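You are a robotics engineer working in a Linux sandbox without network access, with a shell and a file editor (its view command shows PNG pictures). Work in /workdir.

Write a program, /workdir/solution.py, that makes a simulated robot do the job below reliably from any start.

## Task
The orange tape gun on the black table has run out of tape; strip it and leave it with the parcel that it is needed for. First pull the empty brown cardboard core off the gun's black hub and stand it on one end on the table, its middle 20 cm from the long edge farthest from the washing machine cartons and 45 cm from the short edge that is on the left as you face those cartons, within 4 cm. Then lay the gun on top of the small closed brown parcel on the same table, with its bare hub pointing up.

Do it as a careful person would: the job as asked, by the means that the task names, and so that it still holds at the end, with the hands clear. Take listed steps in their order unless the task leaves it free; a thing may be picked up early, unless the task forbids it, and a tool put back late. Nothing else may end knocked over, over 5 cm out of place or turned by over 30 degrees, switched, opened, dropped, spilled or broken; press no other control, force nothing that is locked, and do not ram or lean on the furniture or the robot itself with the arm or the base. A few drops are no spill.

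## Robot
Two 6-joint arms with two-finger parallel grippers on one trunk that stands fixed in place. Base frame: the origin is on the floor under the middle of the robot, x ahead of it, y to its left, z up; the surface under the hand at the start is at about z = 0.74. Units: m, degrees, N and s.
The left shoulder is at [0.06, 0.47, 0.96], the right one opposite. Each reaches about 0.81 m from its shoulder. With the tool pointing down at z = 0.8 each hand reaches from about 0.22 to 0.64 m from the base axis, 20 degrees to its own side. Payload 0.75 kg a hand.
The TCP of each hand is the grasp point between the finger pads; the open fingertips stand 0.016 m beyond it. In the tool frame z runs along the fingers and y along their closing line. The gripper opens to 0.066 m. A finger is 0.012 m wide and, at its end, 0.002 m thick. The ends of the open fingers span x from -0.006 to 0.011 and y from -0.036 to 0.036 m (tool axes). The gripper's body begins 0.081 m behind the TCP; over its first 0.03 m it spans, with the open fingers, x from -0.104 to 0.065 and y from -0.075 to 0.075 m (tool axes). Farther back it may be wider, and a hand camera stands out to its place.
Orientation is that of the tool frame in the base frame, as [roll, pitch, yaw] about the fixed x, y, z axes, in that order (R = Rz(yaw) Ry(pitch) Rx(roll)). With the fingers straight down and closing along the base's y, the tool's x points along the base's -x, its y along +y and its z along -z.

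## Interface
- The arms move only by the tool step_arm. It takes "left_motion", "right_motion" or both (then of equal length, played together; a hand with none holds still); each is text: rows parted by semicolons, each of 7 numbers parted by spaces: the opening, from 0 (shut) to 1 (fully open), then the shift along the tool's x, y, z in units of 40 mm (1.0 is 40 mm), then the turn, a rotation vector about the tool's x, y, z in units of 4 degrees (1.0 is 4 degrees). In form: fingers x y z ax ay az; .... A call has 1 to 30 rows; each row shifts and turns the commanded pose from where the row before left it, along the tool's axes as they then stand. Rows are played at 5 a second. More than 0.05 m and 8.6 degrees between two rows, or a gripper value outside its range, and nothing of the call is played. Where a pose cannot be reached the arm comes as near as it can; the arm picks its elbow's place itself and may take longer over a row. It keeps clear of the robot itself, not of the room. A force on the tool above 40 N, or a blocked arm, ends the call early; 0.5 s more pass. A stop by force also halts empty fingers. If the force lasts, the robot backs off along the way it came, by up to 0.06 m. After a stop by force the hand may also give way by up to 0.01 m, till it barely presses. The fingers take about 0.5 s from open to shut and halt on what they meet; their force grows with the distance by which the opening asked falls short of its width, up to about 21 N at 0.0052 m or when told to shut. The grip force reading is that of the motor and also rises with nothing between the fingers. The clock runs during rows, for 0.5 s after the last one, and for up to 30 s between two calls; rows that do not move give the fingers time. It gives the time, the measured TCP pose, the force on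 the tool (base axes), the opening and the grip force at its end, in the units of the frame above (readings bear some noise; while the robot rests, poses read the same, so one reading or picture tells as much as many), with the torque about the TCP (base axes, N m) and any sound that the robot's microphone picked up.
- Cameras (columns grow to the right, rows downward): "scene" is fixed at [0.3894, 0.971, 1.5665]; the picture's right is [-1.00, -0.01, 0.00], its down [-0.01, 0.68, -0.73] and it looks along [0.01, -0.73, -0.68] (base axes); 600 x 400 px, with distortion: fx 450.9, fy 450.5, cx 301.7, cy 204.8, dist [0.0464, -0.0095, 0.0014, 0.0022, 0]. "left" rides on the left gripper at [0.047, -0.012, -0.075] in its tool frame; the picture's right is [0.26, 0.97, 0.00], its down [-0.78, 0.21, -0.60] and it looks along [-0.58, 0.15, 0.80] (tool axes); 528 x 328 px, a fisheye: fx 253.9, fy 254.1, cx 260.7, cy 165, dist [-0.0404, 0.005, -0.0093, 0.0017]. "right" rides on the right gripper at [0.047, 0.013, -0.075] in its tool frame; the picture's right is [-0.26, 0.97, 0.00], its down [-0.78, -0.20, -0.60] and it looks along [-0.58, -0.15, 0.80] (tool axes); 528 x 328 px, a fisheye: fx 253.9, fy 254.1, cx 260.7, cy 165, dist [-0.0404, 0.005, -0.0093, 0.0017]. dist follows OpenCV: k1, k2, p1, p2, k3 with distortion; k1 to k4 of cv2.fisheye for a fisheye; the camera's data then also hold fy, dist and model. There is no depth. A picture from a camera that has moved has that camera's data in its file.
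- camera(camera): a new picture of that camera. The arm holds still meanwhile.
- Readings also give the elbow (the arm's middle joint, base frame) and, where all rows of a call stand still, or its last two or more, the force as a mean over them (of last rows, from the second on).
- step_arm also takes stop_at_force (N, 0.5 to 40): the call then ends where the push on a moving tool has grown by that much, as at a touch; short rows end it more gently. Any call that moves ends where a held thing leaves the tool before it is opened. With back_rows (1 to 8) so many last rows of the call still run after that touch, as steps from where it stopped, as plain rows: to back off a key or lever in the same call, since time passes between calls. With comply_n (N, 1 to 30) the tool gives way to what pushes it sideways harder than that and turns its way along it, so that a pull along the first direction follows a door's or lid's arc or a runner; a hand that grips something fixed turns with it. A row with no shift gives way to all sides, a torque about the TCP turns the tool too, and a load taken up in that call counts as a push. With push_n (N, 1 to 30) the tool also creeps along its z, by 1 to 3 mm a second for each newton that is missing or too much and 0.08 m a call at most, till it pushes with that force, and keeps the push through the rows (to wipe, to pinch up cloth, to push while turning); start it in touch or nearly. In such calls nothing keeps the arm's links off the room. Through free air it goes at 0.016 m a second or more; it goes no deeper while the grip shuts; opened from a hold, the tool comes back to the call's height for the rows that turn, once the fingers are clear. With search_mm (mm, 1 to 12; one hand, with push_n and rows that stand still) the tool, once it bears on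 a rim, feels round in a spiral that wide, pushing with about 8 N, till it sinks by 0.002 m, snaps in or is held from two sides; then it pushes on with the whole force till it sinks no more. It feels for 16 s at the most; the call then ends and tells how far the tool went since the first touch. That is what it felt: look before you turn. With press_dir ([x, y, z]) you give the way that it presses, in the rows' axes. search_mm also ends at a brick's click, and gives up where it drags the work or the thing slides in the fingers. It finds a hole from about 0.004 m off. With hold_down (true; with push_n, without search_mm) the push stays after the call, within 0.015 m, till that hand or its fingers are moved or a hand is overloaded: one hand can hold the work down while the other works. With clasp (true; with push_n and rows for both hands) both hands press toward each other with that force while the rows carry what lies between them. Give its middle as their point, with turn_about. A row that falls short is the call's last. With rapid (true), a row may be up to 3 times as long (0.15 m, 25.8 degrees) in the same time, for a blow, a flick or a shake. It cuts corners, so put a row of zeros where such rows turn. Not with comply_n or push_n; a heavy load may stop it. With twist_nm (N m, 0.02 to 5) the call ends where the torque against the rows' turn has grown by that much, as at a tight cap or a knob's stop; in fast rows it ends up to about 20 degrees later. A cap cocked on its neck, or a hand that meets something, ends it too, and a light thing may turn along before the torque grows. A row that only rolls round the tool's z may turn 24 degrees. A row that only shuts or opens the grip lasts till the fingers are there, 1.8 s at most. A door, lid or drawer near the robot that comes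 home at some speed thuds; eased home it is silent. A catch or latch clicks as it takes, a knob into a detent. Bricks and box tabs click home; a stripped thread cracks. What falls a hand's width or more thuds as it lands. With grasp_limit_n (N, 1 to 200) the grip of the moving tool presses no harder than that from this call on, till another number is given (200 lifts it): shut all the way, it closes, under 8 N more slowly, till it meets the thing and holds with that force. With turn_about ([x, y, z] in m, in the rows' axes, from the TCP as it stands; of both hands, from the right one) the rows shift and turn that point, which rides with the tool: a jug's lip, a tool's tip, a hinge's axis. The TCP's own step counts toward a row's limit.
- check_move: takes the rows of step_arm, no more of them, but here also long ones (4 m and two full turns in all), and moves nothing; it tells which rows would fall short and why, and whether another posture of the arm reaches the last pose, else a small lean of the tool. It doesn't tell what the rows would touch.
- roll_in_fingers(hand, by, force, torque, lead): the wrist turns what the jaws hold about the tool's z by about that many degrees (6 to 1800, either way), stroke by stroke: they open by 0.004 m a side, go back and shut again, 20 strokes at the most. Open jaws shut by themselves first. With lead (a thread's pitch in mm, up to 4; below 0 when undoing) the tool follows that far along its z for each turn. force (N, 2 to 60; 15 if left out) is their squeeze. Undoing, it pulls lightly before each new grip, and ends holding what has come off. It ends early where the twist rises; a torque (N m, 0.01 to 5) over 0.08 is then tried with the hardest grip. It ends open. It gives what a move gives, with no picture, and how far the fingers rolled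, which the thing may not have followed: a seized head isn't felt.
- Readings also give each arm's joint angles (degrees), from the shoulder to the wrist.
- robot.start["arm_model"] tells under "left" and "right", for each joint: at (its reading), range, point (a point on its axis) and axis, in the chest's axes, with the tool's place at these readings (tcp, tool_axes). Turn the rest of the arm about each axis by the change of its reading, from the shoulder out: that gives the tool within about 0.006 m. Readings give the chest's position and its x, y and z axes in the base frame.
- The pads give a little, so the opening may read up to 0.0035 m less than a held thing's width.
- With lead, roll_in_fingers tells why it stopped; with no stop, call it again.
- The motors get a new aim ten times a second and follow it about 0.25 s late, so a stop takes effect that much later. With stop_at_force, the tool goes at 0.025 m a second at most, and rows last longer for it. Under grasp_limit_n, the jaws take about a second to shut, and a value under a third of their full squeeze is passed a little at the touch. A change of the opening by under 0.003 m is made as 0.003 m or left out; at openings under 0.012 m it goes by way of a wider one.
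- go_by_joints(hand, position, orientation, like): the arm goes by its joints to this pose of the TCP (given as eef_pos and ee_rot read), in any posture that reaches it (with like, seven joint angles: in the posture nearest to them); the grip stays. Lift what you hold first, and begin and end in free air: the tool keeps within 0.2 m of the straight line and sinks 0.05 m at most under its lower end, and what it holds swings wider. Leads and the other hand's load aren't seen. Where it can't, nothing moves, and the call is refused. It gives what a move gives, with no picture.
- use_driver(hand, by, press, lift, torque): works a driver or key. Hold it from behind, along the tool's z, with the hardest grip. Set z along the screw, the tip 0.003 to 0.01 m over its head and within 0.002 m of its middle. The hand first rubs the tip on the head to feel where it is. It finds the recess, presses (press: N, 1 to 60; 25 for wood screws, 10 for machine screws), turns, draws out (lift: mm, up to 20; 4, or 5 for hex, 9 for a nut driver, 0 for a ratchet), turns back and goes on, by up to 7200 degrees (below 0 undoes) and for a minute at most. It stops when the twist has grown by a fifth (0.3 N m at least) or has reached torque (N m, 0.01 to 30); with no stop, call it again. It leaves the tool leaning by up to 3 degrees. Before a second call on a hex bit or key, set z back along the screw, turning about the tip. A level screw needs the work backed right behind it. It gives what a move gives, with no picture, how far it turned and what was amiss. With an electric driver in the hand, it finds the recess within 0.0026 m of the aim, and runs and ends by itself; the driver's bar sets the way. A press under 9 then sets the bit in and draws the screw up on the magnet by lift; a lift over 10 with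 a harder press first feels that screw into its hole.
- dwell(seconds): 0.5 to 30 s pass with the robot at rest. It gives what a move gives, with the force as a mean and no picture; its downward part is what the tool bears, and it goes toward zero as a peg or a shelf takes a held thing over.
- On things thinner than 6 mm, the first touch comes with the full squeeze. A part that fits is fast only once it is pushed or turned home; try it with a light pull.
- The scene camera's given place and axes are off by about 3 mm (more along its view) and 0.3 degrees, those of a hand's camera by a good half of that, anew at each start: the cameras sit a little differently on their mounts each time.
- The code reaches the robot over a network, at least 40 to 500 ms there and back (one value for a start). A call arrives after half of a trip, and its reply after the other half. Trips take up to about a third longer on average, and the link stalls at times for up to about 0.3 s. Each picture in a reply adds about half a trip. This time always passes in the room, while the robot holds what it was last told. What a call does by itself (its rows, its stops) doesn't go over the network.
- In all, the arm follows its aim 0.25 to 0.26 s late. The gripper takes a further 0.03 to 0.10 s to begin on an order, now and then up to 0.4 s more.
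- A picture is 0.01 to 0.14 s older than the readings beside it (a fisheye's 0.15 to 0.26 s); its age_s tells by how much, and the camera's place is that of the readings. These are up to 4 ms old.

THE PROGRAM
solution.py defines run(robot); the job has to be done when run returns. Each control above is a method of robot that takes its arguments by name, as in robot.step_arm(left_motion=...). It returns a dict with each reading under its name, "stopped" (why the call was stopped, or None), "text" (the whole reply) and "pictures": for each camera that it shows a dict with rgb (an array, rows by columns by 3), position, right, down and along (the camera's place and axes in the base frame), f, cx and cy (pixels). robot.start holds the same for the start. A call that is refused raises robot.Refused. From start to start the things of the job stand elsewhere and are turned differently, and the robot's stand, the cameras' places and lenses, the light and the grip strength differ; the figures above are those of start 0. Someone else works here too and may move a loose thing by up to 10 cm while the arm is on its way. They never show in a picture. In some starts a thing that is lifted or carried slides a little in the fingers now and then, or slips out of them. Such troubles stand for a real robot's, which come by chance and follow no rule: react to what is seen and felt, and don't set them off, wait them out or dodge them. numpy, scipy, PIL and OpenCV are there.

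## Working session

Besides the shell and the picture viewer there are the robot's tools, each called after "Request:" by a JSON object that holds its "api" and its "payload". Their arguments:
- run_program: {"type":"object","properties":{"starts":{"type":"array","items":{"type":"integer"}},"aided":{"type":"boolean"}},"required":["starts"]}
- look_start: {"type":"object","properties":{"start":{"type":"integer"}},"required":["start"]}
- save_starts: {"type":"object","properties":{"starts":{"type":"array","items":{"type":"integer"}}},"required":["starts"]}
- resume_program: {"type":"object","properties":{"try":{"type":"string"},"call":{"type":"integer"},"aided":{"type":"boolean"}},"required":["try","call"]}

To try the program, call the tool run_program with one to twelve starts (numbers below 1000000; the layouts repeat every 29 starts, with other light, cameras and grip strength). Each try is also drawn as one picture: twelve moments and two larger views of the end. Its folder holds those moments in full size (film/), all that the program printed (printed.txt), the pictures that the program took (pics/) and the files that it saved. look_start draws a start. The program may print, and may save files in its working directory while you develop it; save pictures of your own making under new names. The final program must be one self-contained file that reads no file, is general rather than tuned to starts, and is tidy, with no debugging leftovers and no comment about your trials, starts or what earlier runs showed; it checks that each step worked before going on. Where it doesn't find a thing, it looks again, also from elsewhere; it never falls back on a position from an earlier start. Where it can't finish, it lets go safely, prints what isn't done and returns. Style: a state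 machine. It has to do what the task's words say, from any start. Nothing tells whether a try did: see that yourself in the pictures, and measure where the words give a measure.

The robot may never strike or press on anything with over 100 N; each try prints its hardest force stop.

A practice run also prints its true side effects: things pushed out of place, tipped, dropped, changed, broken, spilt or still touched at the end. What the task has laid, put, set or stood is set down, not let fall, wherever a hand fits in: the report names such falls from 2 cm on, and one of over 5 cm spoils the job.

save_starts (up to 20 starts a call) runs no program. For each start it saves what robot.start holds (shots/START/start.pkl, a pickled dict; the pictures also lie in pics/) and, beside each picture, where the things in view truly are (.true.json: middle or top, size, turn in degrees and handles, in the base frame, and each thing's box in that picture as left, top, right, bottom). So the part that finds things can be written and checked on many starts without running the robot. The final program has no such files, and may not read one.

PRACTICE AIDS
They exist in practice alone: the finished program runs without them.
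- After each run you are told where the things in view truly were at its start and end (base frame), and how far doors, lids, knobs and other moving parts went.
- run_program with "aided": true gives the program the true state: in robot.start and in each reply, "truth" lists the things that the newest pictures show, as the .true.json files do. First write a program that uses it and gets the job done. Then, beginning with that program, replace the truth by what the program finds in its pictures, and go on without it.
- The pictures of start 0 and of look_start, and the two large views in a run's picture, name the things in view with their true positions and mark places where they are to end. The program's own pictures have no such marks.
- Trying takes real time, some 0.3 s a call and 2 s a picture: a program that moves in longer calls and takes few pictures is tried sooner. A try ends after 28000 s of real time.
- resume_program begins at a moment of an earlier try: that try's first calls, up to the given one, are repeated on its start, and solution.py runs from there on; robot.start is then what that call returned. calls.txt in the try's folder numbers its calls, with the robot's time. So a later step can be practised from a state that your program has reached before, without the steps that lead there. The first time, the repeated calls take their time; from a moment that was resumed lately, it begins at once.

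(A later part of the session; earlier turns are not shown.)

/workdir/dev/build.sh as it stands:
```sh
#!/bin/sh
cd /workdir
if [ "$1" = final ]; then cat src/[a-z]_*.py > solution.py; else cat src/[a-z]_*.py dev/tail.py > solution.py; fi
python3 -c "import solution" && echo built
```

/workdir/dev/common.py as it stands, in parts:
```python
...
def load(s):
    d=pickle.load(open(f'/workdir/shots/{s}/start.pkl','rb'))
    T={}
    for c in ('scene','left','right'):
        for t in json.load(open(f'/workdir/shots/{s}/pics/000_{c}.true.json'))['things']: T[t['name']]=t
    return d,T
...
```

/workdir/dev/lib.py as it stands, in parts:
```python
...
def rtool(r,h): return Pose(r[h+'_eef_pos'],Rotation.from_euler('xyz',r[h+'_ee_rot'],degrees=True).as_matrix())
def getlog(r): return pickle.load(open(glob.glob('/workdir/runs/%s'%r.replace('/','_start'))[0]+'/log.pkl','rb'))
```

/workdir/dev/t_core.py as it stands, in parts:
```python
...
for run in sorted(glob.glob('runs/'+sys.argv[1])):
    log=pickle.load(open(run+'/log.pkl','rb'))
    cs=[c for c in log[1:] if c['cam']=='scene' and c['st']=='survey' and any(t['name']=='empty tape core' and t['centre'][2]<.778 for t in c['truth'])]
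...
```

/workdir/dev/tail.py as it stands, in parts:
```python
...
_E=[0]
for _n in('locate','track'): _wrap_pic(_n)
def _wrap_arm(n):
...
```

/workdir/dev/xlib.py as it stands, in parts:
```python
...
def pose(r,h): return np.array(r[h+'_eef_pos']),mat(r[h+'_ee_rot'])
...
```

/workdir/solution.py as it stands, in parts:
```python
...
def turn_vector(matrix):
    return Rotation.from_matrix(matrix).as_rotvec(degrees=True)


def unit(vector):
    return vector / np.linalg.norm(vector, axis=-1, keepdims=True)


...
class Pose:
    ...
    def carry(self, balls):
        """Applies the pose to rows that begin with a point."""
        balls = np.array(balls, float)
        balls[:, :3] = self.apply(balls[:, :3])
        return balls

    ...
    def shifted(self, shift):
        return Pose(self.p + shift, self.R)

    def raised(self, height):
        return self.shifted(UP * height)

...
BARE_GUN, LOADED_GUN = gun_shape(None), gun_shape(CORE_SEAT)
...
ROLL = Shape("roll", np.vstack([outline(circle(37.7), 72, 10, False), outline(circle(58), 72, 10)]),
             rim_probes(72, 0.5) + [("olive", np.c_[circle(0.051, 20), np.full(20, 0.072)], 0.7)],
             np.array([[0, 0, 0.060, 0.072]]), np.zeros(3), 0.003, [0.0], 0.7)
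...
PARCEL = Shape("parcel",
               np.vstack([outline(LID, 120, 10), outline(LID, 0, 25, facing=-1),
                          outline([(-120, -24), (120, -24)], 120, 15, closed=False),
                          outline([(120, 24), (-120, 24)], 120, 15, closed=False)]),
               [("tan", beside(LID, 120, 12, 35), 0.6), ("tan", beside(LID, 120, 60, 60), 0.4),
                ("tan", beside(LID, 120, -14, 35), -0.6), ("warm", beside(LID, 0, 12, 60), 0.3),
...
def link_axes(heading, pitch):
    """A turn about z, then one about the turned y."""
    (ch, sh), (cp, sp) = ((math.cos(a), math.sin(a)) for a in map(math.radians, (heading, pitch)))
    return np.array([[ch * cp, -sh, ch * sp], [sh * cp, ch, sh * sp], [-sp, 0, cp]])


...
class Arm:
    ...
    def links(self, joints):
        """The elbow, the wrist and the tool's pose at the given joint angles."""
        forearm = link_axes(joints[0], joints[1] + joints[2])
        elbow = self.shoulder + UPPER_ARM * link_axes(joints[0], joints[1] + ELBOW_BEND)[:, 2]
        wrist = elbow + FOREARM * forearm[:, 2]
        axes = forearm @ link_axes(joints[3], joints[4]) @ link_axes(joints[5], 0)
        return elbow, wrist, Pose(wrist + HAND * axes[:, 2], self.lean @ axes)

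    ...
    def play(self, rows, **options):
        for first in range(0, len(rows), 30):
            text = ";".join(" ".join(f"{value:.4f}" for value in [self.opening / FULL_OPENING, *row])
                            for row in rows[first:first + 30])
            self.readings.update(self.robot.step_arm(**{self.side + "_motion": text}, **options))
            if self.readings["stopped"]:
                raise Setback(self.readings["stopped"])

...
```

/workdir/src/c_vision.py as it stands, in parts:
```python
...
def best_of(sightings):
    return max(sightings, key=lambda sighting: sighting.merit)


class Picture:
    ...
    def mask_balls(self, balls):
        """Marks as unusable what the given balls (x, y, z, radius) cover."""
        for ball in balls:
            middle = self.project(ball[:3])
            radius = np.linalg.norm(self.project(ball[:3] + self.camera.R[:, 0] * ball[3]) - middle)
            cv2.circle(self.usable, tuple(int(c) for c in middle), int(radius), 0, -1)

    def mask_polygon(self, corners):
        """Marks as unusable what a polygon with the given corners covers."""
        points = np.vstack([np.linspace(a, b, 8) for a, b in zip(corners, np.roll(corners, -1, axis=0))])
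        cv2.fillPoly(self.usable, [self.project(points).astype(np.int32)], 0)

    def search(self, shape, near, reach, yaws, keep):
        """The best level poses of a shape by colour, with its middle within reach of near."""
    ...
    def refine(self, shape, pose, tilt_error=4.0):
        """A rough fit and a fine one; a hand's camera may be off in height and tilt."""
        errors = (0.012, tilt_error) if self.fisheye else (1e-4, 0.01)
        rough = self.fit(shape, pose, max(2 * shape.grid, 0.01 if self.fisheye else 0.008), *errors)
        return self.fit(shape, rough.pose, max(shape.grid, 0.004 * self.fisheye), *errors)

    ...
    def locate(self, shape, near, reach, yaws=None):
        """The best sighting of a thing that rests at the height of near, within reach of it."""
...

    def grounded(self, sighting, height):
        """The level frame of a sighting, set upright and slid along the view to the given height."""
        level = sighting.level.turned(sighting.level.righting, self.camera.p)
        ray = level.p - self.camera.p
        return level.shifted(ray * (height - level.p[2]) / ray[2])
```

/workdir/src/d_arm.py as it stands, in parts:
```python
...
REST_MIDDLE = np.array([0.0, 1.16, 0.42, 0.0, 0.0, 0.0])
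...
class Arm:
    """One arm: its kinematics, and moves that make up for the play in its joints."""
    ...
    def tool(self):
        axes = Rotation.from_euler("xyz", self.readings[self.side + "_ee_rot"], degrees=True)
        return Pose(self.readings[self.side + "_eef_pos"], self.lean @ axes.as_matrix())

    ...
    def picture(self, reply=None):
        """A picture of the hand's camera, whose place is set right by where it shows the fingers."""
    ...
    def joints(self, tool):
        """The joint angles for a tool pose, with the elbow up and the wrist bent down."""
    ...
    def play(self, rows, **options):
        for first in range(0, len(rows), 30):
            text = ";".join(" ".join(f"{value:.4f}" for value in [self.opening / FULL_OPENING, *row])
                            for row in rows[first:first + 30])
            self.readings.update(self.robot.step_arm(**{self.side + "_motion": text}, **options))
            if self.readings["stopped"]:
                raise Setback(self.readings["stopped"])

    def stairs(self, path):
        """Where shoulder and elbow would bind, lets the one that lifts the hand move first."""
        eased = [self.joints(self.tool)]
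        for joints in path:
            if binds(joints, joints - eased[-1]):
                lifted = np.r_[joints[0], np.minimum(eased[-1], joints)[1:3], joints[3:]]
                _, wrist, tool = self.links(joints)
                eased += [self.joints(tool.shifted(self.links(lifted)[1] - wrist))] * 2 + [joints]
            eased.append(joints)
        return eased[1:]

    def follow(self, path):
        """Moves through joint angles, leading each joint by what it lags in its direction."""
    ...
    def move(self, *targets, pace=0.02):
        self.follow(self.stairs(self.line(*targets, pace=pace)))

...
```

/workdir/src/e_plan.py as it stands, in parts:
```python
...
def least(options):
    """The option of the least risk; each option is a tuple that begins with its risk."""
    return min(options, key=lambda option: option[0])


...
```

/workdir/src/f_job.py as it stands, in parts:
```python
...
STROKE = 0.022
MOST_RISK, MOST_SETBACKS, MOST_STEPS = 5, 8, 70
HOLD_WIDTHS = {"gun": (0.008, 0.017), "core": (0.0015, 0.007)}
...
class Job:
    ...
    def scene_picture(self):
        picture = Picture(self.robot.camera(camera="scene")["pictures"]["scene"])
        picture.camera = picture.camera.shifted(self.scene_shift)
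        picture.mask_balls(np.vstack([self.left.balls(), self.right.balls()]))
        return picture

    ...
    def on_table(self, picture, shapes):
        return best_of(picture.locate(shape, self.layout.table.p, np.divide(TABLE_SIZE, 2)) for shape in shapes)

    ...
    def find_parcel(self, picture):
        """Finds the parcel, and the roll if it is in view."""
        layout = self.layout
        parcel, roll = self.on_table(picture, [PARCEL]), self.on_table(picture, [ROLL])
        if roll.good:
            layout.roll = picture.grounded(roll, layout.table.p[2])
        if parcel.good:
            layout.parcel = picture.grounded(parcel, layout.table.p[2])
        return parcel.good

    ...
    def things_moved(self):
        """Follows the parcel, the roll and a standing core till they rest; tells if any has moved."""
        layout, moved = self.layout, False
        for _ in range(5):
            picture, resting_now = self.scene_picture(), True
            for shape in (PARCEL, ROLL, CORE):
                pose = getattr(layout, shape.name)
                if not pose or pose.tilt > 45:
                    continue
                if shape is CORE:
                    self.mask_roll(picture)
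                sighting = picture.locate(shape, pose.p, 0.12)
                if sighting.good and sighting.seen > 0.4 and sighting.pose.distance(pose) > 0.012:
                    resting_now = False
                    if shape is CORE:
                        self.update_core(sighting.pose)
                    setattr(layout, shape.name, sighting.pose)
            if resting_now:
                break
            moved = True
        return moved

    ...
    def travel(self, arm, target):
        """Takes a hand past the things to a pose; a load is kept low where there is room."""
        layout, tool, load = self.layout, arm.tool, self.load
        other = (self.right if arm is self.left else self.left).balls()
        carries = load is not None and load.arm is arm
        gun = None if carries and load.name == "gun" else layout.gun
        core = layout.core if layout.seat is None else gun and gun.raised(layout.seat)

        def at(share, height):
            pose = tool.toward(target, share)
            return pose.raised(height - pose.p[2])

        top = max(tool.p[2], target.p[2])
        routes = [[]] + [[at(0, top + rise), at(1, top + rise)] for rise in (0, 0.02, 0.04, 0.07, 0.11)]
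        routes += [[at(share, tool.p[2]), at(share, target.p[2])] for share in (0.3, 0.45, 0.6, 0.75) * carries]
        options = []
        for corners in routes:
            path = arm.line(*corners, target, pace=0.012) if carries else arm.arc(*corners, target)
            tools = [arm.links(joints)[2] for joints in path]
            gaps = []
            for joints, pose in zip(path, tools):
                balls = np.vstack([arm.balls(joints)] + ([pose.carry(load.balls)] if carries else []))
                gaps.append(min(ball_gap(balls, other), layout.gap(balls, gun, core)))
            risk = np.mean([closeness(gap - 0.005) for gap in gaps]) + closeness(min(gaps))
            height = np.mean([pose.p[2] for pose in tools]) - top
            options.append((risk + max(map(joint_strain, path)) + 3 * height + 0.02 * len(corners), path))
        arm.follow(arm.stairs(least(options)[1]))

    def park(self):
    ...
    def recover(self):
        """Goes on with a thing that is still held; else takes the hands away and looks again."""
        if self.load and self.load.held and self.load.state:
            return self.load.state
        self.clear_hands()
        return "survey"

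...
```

View /workdir/dev/z.png

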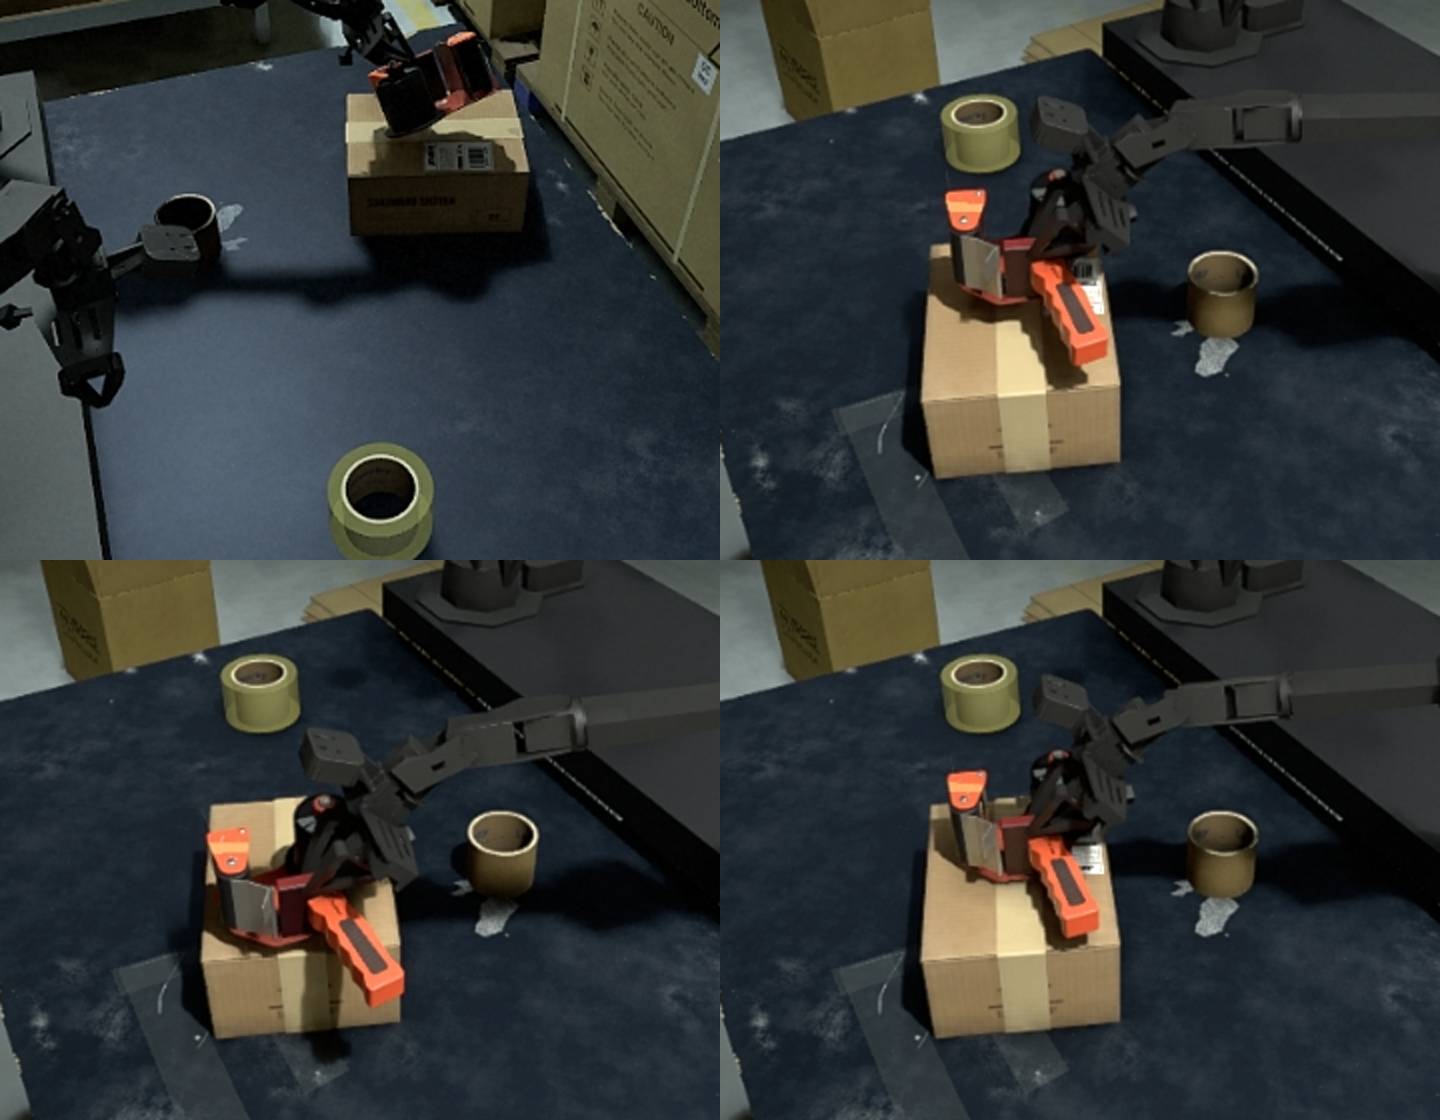

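```bash
cd /workdir; python3 - <<'E'
def sub(p,old,new):
    s=open(p).read();assert s.count(old)==1,(p,old,s.count(old));open(p,'w').write(s.replace(old,new))
sub('src/c_vision.py','key=lambda sighting: sighting.merit)','key=lambda sighting: (sighting.good, sighting.merit))')
sub('src/c_vision.py','''    def mask_polygon(self''','''    def mask_thing(self, shape, pose):
        """Marks as unusable what the posts of a thing cover."""
        self.mask_balls(pose.carry([(x, y, z, radius) for x, y, radius, top in shape.posts
                                    for z in np.linspace(radius, top, 5)]))

    def mask_polygon(self''')
sub('src/c_vision.py','''    def grounded(self''','''    def relocate(self, shape, pose, reach):
        """The sighting of a thing where it was, unless it fits clearly better within reach of there."""
        same, found = self.refine(shape, pose), self.locate(shape, pose.p, reach)
        return found if found.match > same.match + 0.15 else same

    def grounded(self''')
sub('src/d_arm.py','''        """Where shoulder and elbow would bind, lets the one that lifts the hand move first."""''','''        """Where shoulder and elbow would bind, has both lift the hand and then both lower it."""''')
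sub('src/d_arm.py','np.minimum(eased[-1], joints)[1:3], joints[3:]]','np.minimum(eased[-1], joints)[1:3] - 0.15, joints[3:]]')
sub('src/d_arm.py','''            if self.readings["stopped"]:
''','''            if self.readings["stopped"]:
                self.heading = np.sign(REST_MIDDLE)
''')
sub('src/f_job.py','''        parcel, roll = self.on_table(picture, [PARCEL]), self.on_table(picture, [ROLL])
''','''        parcel = layout.parcel and picture.relocate(PARCEL, layout.parcel, 0.15)
        if not (parcel and parcel.good):
            parcel = self.on_table(picture, [PARCEL])
        roll = self.on_table(picture, [ROLL])
''')
sub('src/f_job.py','''            picture, resting_now = self.scene_picture(), True
''','''            picture, resting_now = self.scene_picture(), True
            carried = self.load and self.load.name == "gun"
            picture.mask_thing(BARE_GUN, self.load.arm.tool * self.load.pose if carried else layout.gun)
''')
sub('src/f_job.py','sighting = picture.locate(shape, pose.p, 0.12)','sighting = picture.relocate(shape, pose, 0.12)')
E
sed -i "s/for _n in('locate','track')/for _n in('locate','track','relocate')/" dev/tail.py
cat src/[a-e]_*.py > solution.py; cat >> solution.py <<'E'
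np.set_printoptions(precision=1,suppress=True,linewidth=170)
def run(robot):
    global binds
    Arm.picture=lambda s,r=None:None
    rd=dict(robot.start);a=Arm(robot,'left',rd);a.opening=0;a.heading=np.array([0,-1,-1,0,0,0.])
    def go(t,pace):
        try: a.move(t,pace=pace);return '-'
        except Setback as e: return 'STOP'+str(e)[14:18]
    t0=a.tool;print(a.joints(t0))
    print(go(t0.raised(.06),.012),a.joints(a.tool),(a.tool.p-t0.p)*1000)
    t1=t0.raised(.06);away=unit((t1.p-a.shoulder)*[1,1,0])
    for lim in((90,90),(75,50),(0,0)):
      binds=lambda j,s:s[1]*s[2]<0 and j[2]<(lim[0] if s[2]>0 else lim[1])
      for d in(-.04,0,.02,0,-.04,-.07,-.04,0):
        r=go(t1.shifted(d*away),.012);print(lim,d,r,a.joints(a.tool)[1:3],(a.tool.p-t1.shifted(d*away).p)*1000,np.array(rd['left_contact_force']),rd['left_width'],rd['time'])
E
```

```text
(no output)
```

Request:
{"api": "resume_program", "payload": {"try": "016_start18", "call": 111, "aided": true}}

```text
start 18: the program ran to its end; ended at 325 s after 25 calls; force stops 20, the hardest at 40 N; side effects: tape gun is still touched; picture: runs/017_start18/film.png
truly, at the start (base frame, m): empty tape core middle [0.447, -0.227, 0.783], turned 60.0 degrees; packing table top [0.555, -0.1, 0.74], turned -90.0 degrees; orange tape gun middle [0.537, -0.266, 0.782], turned -90.0 degrees; parcel middle [0.627, 0.033, 0.8], turned -113.0 degrees; orange gun brake knob middle [0.447, -0.228, 0.823], turned to 0.0 degrees (shut 0.0, open 180.0); orange gun hub middle [0.447, -0.229, 0.777], turned to -0.0 degrees (shut 0.0, open 360.0); orange gun wiper middle [0.446, -0.346, 0.782], turned to 0.0 degrees (shut -20.0, open 50.0); orange gun roller middle [0.511, -0.326, 0.782],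 turned to -0.0 degrees (shut 0.0, open 360.0); orange gun tape guide middle [0.538, -0.308, 0.786], turned to -0.2 degrees (shut 0.0, open 38.0); clear tape roll middle [0.468, -0.462, 0.776], turned -165.0 degrees
truly, at the end (base frame, m): empty tape core middle [0.358, 0.045, 0.776], turned 44.0 degrees; packing table top [0.555, -0.1, 0.74], turned -90.0 degrees; orange tape gun middle [0.691, 0.146, 0.957], turned -20.0 degrees; parcel middle [0.627, 0.033, 0.8], turned -113.0 degrees; orange gun tape guide middle [0.73, 0.133, 0.964], turned to -0.2 degrees (shut 0.0, open 38.0); orange gun roller middle [0.738, 0.101, 0.964], turned to -0.2 degrees (shut 0.0, open 360.0); orange gun brake knob middle [0.622, 0.079, 1.001], turned to 0.0 degrees (shut 0.0, open 180.0); orange gun hub middle [0.625, 0.074, 0.956], turned to 3.3 degrees (shut 0.0, open 360.0); orange gun wiper middle [0.735, 0.033, 0.971], turned to -0.0 degrees (shut -20.0, open 50.0); clear tape roll middle [0.468, -0.462, 0.776], turned -165.0 degrees
truly, parts that move: orange gun brake knob turns from 0 (shut) to 180 (open) degrees: 0 at the start, 0 to 0 on the way, 0 at the end; orange gun hub turns from 0 (shut) to 360 (open) degrees: -0 at the start, -0 to 3.8 on the way, 3.3 at the end; orange gun wiper turns from -20 (shut) to 50 (open) degrees: 0 at the start, -0.1 to 0 on the way, -0 at the end; orange gun roller turns from 0 (shut) to 360 (open) degrees: -0 at the start, -0.2 to -0 on the way, -0.2 at the end; orange gun tape guide turns from 0 (shut) to 38 (open) degrees: -0.2 at the start, -0.2 to -0.2 on the way, -0.2 at the end
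[-31.5  44.9  58.3  26.6  31.7 -31.8]
- [-31.7  44.9  51.5  21.5  40.5 -25.5] [-1.4 -1.6 28.1]
(90, 90) -0.04 STOP 2 ( [44.9 51.5] [ 31.4 -18.3 -34.6] [ 1.5 -0.6  0. ] 0.0126 281.8
(90, 90) 0 STOP 3 ( [44.8 52. ] [ -1.6  -0.7 -33.5] [ 4.  -3.  -0.7] 0.0126 283.2
(90, 90) 0.02 - [48.9 39.1] [-2.3  1.2 -1.3] [-8.2  5.5 -2.5] 0.0126 288.5
(90, 90) 0 STOP 5 ( [48.9 38.5] [ 8.1 -4.9 -6.4] [-13.4   8.2  -6.3] 0.0126 290.4
(90, 90) -0.04 STOP 3 ( [48.8 40.2] [ 39.2 -20.8 -19.2] [ 7.6 -3.6  1.6] 0.0126 291.8
(90, 90) -0.07 STOP 4 ( [48.8 39.8] [ 57.9 -31.1 -24.9] [ 8.9 -4.3  1.6] 0.0126 293.3
(90, 90) -0.04 STOP 5 ( [48.8 39.6] [ 24.6 -14.9 -29.2] [-7.9  3.9 -2.9] 0.0126 295.0
(90, 90) 0 STOP 5 ( [48.8 39.8] [ -6.7   1.9 -25.7] [-4.   3.1 -3.5] 0.0126 296.8
(75, 50) -0.04 STOP 4 ( [48.8 40. ] [ 23.6 -14.4 -30.9] [ 8.4 -3.9  0.4] 0.0126 298.2
(75, 50) 0 STOP 4 ( [48.7 40.8] [ -9.2   2.4 -31.3] [ 5.6 -2.6 -0.4] 0.0126 299.7
(75, 50) 0.02 - [49.1 38. ] [0.6 1.5 5. ] [-5.3  3.1 -0.3] 0.0126 303.6
(75, 50) 0 STOP 3 ( [49.3 38. ] [12.1 -7.  -4.4] [ 2.1 -2.3  1.2] 0.0126 305.1
(75, 50) -0.04 STOP 4 ( [49.2 38.6] [ 40.4 -20.6 -14.3] [ 7.  -4.1  1. ] 0.0126 306.7
(75, 50) -0.07 STOP 3 ( [49.3 38.1] [ 61.6 -32.8 -17.6] [ 4.4 -1.9  1.8] 0.0126 308.0
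(75, 50) -0.04 STOP 3 ( [49.2 39.6] [ 30.5 -16.7 -28.9] [-0.4  0.  -1.4] 0.0126 309.4
(75, 50) 0 STOP 4 ( [49.1 40.4] [ -2.8   1.5 -29.7] [ 7.5 -5.2  0.6] 0.0126 310.9
(0, 0) -0.04 STOP 4 ( [48.1 46.1] [ 26.6 -14.3 -52. ] [-25.2  16.3  -7.4] 0.0126 312.4
(0, 0) 0 STOP 4 ( [47.8 48.1] [ -6.7   2.7 -56.9] [-7.4  4.6 -4.3] 0.0126 313.9
(0, 0) 0.02 - [49.  37.6] [1.1 0.8 9.3] [-27.9  17.4  -9.1] 0.0122 316.1
(0, 0) 0 STOP 4 ( [48.9 43.4] [ 10.8  -6.4 -28.1] [-10.5   6.8  -5. ] 0.0122 317.7
(0, 0) -0.04 STOP 4 ( [48.8 47.2] [ 39.9 -21.3 -53.3] [-19.7  13.1  -6.7] 0.0122 319.2
(0, 0) -0.07 STOP 5 ( [46.6 52.6] [ 58.6 -30.6 -59.6] [-23.1  14.9  -4.6] 0.0122 320.9
(0, 0) -0.04 STOP 6 ( [43.6 58.2] [ 21.7 -12.3 -59.4] [-11.5   6.5  -1.8] 0.0122 322.8
(0, 0) 0 - [43.4 50.4] [ 1.1  0.5 -7.4] [  4.8  -3.3 -11.8] 0.0122 324.9
```

```bash
cd /workdir; cat src/[a-e]_*.py > solution.py; cat >> solution.py <<'E'
np.set_printoptions(precision=2,suppress=True,linewidth=170)
def run(robot):
    Arm.picture=lambda s,r=None:None
    rd=dict(robot.start);a=Arm(robot,'left',rd);a.opening=0
    def tau():
        q=a.joints(a.tool);el,wr,t=a.links(q);ax=link_axes(q[0],0)[:,1];F=np.array(rd['left_contact_force']);T=np.array(rd['left_torque'])
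        return np.array([ax@(np.cross(t.p-o,F)+T) for o in(a.shoulder,el)])
    cmd=[a.joints(a.tool)];q0=cmd[0].copy()
    def step(d1,d2,n=1,show=True):
        rows=[]
        for k in range(n):
            c=a.links(cmd[0])[2];cmd[0]=cmd[0]+np.array([0,d1,d2,0,0,0])/n;t=a.links(cmd[0])[2]
            rows.append(np.r_[(t.p-c.p)@c.R/.04,turn_vector(c.R.T@t.R)/4])
        s=''
        try: a.play(rows)
        except Setback as e: s='STOP';cmd[0]=a.joints(a.tool)
        q=np.array(rd['left_joint angles'])
        print('cmd',(cmd[0]-q0)[1:3],'q',(a.joints(a.tool)-q0)[1:3],'tau',tau(),'F %.0f'%np.linalg.norm(rd['left_contact_force']),'z %.0f'%(1000*a.tool.p[2]),s)
    print(q0);step(0,0)
    for i in range(6): step(-.5,-.5)
    print('shoulder down')
    for i in range(8): step(.5,0)
    print('shoulder up')
    for i in range(12): step(-.5,0)
    print('elbow bend')
    step(2,0,2)
    for i in range(8): step(0,.4)
    print('elbow ext')
    for i in range(8): step(0,-.4)
E
```

```text
(no output)
```

Request:
{"api": "resume_program", "payload": {"try": "016_start18", "call": 111}}

```text
start 18: the program ran to its end; ended at 327 s after 44 calls; force stops 2, the hardest at 40 N; side effects: tape gun is still touched; picture: runs/018_start18/film.png
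truly, at the start (base frame, m): empty tape core middle [0.447, -0.227, 0.783], turned 60.0 degrees; packing table top [0.555, -0.1, 0.74], turned -90.0 degrees; orange tape gun middle [0.537, -0.266, 0.782], turned -90.0 degrees; parcel middle [0.627, 0.033, 0.8], turned -113.0 degrees; orange gun brake knob middle [0.447, -0.228, 0.823], turned to 0.0 degrees (shut 0.0, open 180.0); orange gun hub middle [0.447, -0.229, 0.777], turned to -0.0 degrees (shut 0.0, open 360.0); orange gun wiper middle [0.446, -0.346, 0.782], turned to 0.0 degrees (shut -20.0, open 50.0); orange gun roller middle [0.511, -0.326, 0.782], turned to -0.0 degrees (shut 0.0, open 360.0); orange gun tape guide middle [0.538, -0.308, 0.786], turned to -0.2 degrees (shut 0.0, open 38.0); clear tape roll middle [0.468, -0.462, 0.776], turned -165.0 degrees
truly, at the end (base frame, m): empty tape core middle [0.358, 0.045, 0.776], turned 44.0 degrees; packing table top [0.555, -0.1, 0.74], turned -90.0 degrees; orange tape gun middle [0.695, 0.139, 0.903], turned -20.0 degrees; parcel middle [0.627, 0.033, 0.8], turned -113.0 degrees; orange gun tape guide middle [0.734, 0.126, 0.907], turned to -0.2 degrees (shut 0.0, open 38.0); orange gun roller middle [0.742, 0.094, 0.906], turned to -0.2 degrees (shut 0.0, open 360.0); orange gun brake knob middle [0.629, 0.071, 0.95], turned to 0.0 degrees (shut 0.0, open 180.0); orange gun hub spring middle [0.604, 0.094, 0.904], slid to -0.0 (shut 0.0, open 0.004); orange gun hub middle [0.628, 0.067, 0.905], turned to 3.3 degrees (shut 0.0, open 360.0); orange gun wiper middle [0.738, 0.026, 0.911], turned to -0.0 degrees (shut -20.0, open 50.0); clear tape roll middle [0.468, -0.462, 0.776], turned -165.0 degrees
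truly, parts that move: orange gun brake knob turns from 0 (shut) to 180 (open) degrees: 0 at the start, 0 to 0 on the way, 0 at the end; orange gun hub turns from 0 (shut) to 360 (open) degrees: -0 at the start, -0 to 3.3 on the way, 3.3 at the end; orange gun wiper turns from -20 (shut) to 50 (open) degrees: 0 at the start, 0 to 0 on the way, -0 at the end; orange gun roller turns from 0 (shut) to 360 (open) degrees: -0 at the start, -0.2 to -0 on the way, -0.2 at the end; orange gun tape guide turns from 0 (shut) to 38 (open) degrees: -0.2 at the start, -0.2 to -0.2 on the way, -0.2 at the end; orange gun hub spring slides from 0 (shut) to 4 (open) mm: -0 at the start, -0 to -0 on the way, -0 at the end
 
cmd [-2.5 -2.5] q [-0.21 -2.48] tau [12.63  3.73] F 31 z 952 
cmd [-3. -3.] q [-0.22 -3.62] tau [12.06  2.01] F 38 z 961 
shoulder down
cmd [-2.5 -3. ] q [-0.24 -3.95] tau [12.3   4.18] F 28 z 963 
cmd [-2. -3.] q [-0.35 -4.38] tau [10.53  4.58] F 19 z 967 
cmd [-0.41 -4.13] q [-0.41 -4.13] tau [ 0.4  -0.69] F 6 z 967 STOP
cmd [ 0.09 -4.13] q [-0.16 -3.88] tau [0.87 2.23] F 10 z 962 
cmd [ 0.59 -4.13] q [ 0.07 -3.91] tau [-1.39 -1.27] F 4 z 960 
cmd [ 1.09 -4.13] q [ 0.79 -3.95] tau [2.47 4.29] F 17 z 950 
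cmd [ 1.59 -4.13] q [ 1.23 -4.03] tau [1.54 2.99] F 12 z 945 
cmd [ 2.09 -4.13] q [ 1.66 -4.01] tau [0.53 1.67] F 8 z 940 
shoulder up
cmd [ 1.59 -4.13] q [ 1.65 -3.8 ] tau [3.07 4.99] F 19 z 939 
cmd [ 1.09 -4.13] q [ 1.7  -4.01] tau [2.78 3.05] F 8 z 939 
cmd [ 0.59 -4.13] q [ 1.74 -4.11] tau [4.11 3.81] F 10 z 939 
cmd [ 0.09 -4.13] q [ 1.63 -3.98] tau [5.29 2.58] F 9 z 940 
cmd [-0.41 -4.13] q [ 1.66 -4.09] tau [6.73 4.32] F 10 z 940 
cmd [-0.91 -4.13] q [ 1.68 -4.16] tau [ 5.31 -0.6 ] F 25 z 941 
cmd [-1.41 -4.13] q [ 1.63 -4.16] tau [ 6.27 -0.24] F 27 z 941 
cmd [-1.91 -4.13] q [ 1.54 -4.16] tau [9.91 5.25] F 16 z 942 
cmd [-2.41 -4.13] q [ 1.55 -4.3 ] tau [9.39 2.35] F 25 z 943 
cmd [ 1.45 -4.18] q [ 1.45 -4.18] tau [ 0.07 -0.66] F 5 z 943 STOP
cmd [ 0.95 -4.18] q [ 1.52 -4.26] tau [2.65 3.04] F 8 z 942 
cmd [ 0.45 -4.18] q [ 1.54 -4.24] tau [ 2.06 -0.96] F 14 z 942 
elbow bend
cmd [ 2.45 -4.18] q [ 2.13 -3.9 ] tau [1.8  3.59] F 15 z 933 
cmd [ 2.45 -3.78] q [ 2.26 -3.73] tau [-1.69 -1.15] F 2 z 931 
cmd [ 2.45 -3.38] q [ 2.28 -3.73] tau [-2.83 -4.04] F 14 z 931 
cmd [ 2.45 -2.98] q [ 1.79 -2.55] tau [-4.69 -7.  ] F 25 z 930 
cmd [ 2.45 -2.58] q [ 1.77 -2.67] tau [-1.96 -1.85] F 3 z 930 
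cmd [ 2.45 -2.18] q [ 1.76 -2.66] tau [-4.79 -6.52] F 21 z 930 
cmd [ 2.45 -1.78] q [ 1.68 -2.51] tau [-5.37 -7.43] F 23 z 930 
cmd [ 2.45 -1.38] q [ 1.45 -2.15] tau [-5.91 -7.58] F 23 z 930 
cmd [ 2.45 -0.98] q [ 1.08 -1.38] tau [-7.34 -9.05] F 28 z 930 
elbow ext
cmd [ 2.45 -1.38] q [ 1.09 -1.7 ] tau [-2.76  0.6 ] F 15 z 931 
cmd [ 2.45 -1.78] q [ 1.19 -2.05] tau [-1.68  2.58] F 22 z 931 
cmd [ 2.45 -2.18] q [ 1.31 -2.33] tau [-1.93  1.93] F 18 z 931 
cmd [ 2.45 -2.58] q [ 1.41 -2.54] tau [-0.8   3.53] F 23 z 931 
cmd [ 2.45 -2.98] q [ 1.44 -2.52] tau [-0.68  3.9 ] F 24 z 931 
cmd [ 2.45 -3.38] q [ 1.7  -3.12] tau [0.24 4.46] F 25 z 931 
cmd [ 2.45 -3.78] q [ 1.94 -3.38] tau [1.33 5.31] F 26 z 931 
cmd [ 2.45 -4.18] q [ 2.27 -4.13] tau [1.69 3.19] F 12 z 931
```

```bash
cd /workdir; head -12 runs/018_start18/printed.txt; python3 - <<'E'
import pickle
d=pickle.load(open('shots/18/start.pkl','rb'));print(d['text'][:3000]);print(d['arm_model']['left'])
E
grep -h "hold\|set_opening.*(0,)" runs/016_start{5,13,18}/trace.txt | grep "0.01[012]"
```

```text
[-31.47  44.88  58.31  26.63  31.74 -31.78]
cmd [0. 0.] q [-0.11  0.04] tau [8.42 4.87] F 13 z 932 
cmd [-0.5 -0.5] q [-0.11 -0.14] tau [9.36 4.5 ] F 16 z 934 
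cmd [-1. -1.] q [-0.16 -0.32] tau [9.68 1.99] F 28 z 936 
cmd [-1.5 -1.5] q [-0.16 -1.27] tau [10.2   2.36] F 28 z 943 
cmd [-2. -2.] q [-0.22 -2.28] tau [10.57  1.4 ] F 34 z 951 
cmd [-2.5 -2.5] q [-0.21 -2.48] tau [12.63  3.73] F 31 z 952 
cmd [-3. -3.] q [-0.22 -3.62] tau [12.06  2.01] F 38 z 961 
shoulder down
cmd [-2.5 -3. ] q [-0.24 -3.95] tau [12.3   4.18] F 28 z 963 
cmd [-2. -3.] q [-0.35 -4.38] tau [10.53  4.58] F 19 z 967 
cmd [-0.41 -4.13] q [-0.41 -4.13] tau [ 0.4  -0.69] F 6 z 967 STOP
time: 0.0
left_eef_pos: [0.2873, 0.0405, 1.059]
left_ee_rot: [179.3, -0.3, 179.9]
left_contact_force: [-0.5, 1.0, 0.1]
left_torque: [-0.03, 0.01, 0.01]
left_width: 0.0659
left_grip_force: 0.0
left_joint angles: [62.1, 28.5, 0.0, 49.3, 0.0, 103.0, 62.0]
left_elbow: [0.151, 0.297, 1.195]
right_eef_pos: [0.3365, -0.2487, 1.0684]
right_ee_rot: [-179.6, -0.4, -180.0]
right_contact_force: [-0.8, 0.4, 1.0]
right_torque: [0.0, 0.05, 0.07]
right_width: 0.0659
right_grip_force: 0.1
right_joint angles: [38.7, -0.6, 0.0, 89.2, 0.0, 92.1, 38.6]
right_elbow: [0.104, -0.4349, 1.2611]
chest position: [-0.0001, -0.0, 0.9599]
chest axes: [[1.0, -0.0002, 0.0], [0.0002, 1.0, 0.0], [0.0, 0.0, 1.0]]
{'at': [62.12, 28.49, 0.0, 49.3, 0.01, 103.02, 61.98], 'range': [[-175.0, 175.0], [-104.0, 70.0], [0.0, 0.0], [2.0, 178.0], [-175.0, 175.0], [-105.0, 126.0], [-175.0, 175.0]], 'point': [[0.06, 0.47, -0.0481], [0.06, 0.47, 0.0], [0.06, 0.47, 0.0], [0.1514, 0.2972, 0.2353], [0.2428, 0.1245, 0.2776], [0.2885, 0.0381, 0.2987], [0.2878, 0.0394, 0.194]], 'axis': [[0.0, 0.0, -1.0], [0.884, 0.4676, 0.0], [0.0, 0.0, 0.0], [0.884, 0.4676, 0.0], [-0.457, 0.8639, -0.2116], [0.884, 0.4676, -0.0001], [0.0067, -0.0124, 0.9999]], 'slides': [False, False, False, False, False, False, False], 'tcp': [0.2872, 0.0405, 0.099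], 'tool_axes': [[-1.0, 0.0016, 0.0059], [0.0017, 0.9999, 0.0124], [-0.0059, 0.0124, -0.9999]]}
     set_opening right (0,) w 0.0127 [ 538.9 -111.8  819.7] F [-12.6  -5.8   4. ]
     hold right 0.0127 [ 538.9 -111.8  819.7] F [-12.6  -5.8   4. ]
     hold right 0.0127 [ 534.8 -115.4  821.6] F [  0.3   0.4 -14.6]
     hold right 0.0126 [435.9 -37.2 819. ] F [ 21.1  16.7 -12.1]
     set_opening left (0,) w 0.0127 [430.6 -14.5 815.8] F [ 2.2 -1.   4.8]
     hold left 0.0127 [430.6 -14.5 815.8] F [ 2.2 -1.   4.8]
     hold left 0.0127 [423.8 -11.  820.4] F [ 13.2 -14.1 -17. ]
     hold left 0.012 [700.8 240.8 974. ] F [-25.5  11.1  -6.7]
     set_opening right (0,) w 0.0123 [ 537.8 -106.3  808.8] F [-7.2 -4.   7.1]
     hold right 0.0123 [ 537.8 -106.3  808.8] F [-7.2 -4.   7.1]
     hold right 0.0123 [ 536.1 -108.3  813.5] F [  4.3   2.3 -15. ]
     hold right 0.012 [402.  -74.4 811.7] F [ 14.9  12.5 -12.8]
     set_opening left (0,) w 0.0123 [400.6 -62.4 807.2] F [-6.2  7.3  7.5]
     hold left 0.0123 [400.6 -62.4 807.2] F [-6.2  7.3  7.5]
     hold left 0.0123 [396.4 -58.2 812.4] F [ 17.2 -16.1 -15. ]
     hold left 0.0123 [647.1 142.1 961.8] F [ 2.3 -1.7  1. ]
     set_opening right (0,) w 0.0122 [ 534.8 -260.3  814.1] F [9.2 3.2 6.5]
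     hold right 0.0122 [ 534.8 -260.3  814.1] F [9.2 3.2 6.5]
     hold right 0.0108 [ 531.8 -262.1  825.6] F [  0.1  -0.1 -14.2]
     hold right 0.0108 [ 347.1 -131.4  841.4] F [13.5 13.8 -9.5]
     set_opening left (0,) w 0.0126 [ 335.  -119.6  809.5] F [-0.5  4.4  6.7]
     hold left 0.0126 [ 335.  -119.6  809.5] F [-0.5  4.4  6.7]
     hold left 0.0126 [ 330.  -116.   811.3] F [  2.2  -3.5 -14.7]
     hold left 0.0126 [663.6 155.9 955.4] F [ 0.1 -1.7  0.3]
     set_opening left (0,) w 0.0126 [676.8 148.3 930.1] F [-2.   0.5  5. ]
     hold left 0.0126 [676.8 148.3 930.1] F [-2.   0.5  5. ]
     hold left 0.0126 [673.2 149.7 931.6] F [  1.8   0.6 -13.4]
```

```bash
cd /workdir; cat > dev/ed.py <<'E'
def sub(p,old,new):
    p='/workdir/src/'+[f for f in __import__('os').listdir('/workdir/src') if f.startswith(p)][0]
    s=open(p).read();assert s.count(old)==1,(p,old,s.count(old));open(p,'w').write(s.replace(old,new))
E
python3 - <<'E'
exec(open('dev/ed.py').read())
sub('f','''        arm.follow(arm.stairs(least(options)[1]))
''','''        _, path = least(options)
        # A loaded arm sags, so it goes in short stages that each start from where it has got to.
        for stage in np.array_split(path, math.ceil(len(path) / 6) if carries else 1):
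            arm.follow(arm.stairs(stage))
''')
sub('f','MOST_RISK, MOST_SETBACKS, MOST_STEPS = 5, 8, 70','MOST_RISK, MOST_SETBACKS, MOST_STEPS = 5, 12, 80')
E
dev/build.sh
cat > dev/res.py <<'E'
"""res.py run-prefix: one line per try"""
import sys,glob,pickle,re,numpy as np
for run in sorted(glob.glob('/workdir/runs/'+sys.argv[1]+'_*'),key=lambda r:int(r.split('start')[-1])):
    try: t=open(run+'/trace.txt').read()
    except OSError: continue
    seq=re.search(r'^SEQ (.*)',t,re.M).group(1).replace('survey choose ','|').replace('pin_gun pinch_core pull_core','PULL').replace('pick_gun shift_gun ','SHIFT ').replace('lift_gun lay_gun check_gun','LAY').replace('recover ','').replace('clear_hands ','')
    log=pickle.load(open(run+'/log.pkl','rb'))
    tl=[(x['tilt']) for c in log[1:] if c['st']=='lay_gun' for x in c.get('truth',[]) if x['name']=='orange tape gun']
    sh=max(np.linalg.norm(c['shift']) for c in log[1:])
    print(run.split('/')[-1],seq,'| carry tilt',tl,'max shift %.0f'%(1000*sh))
E
```

```text
built
```

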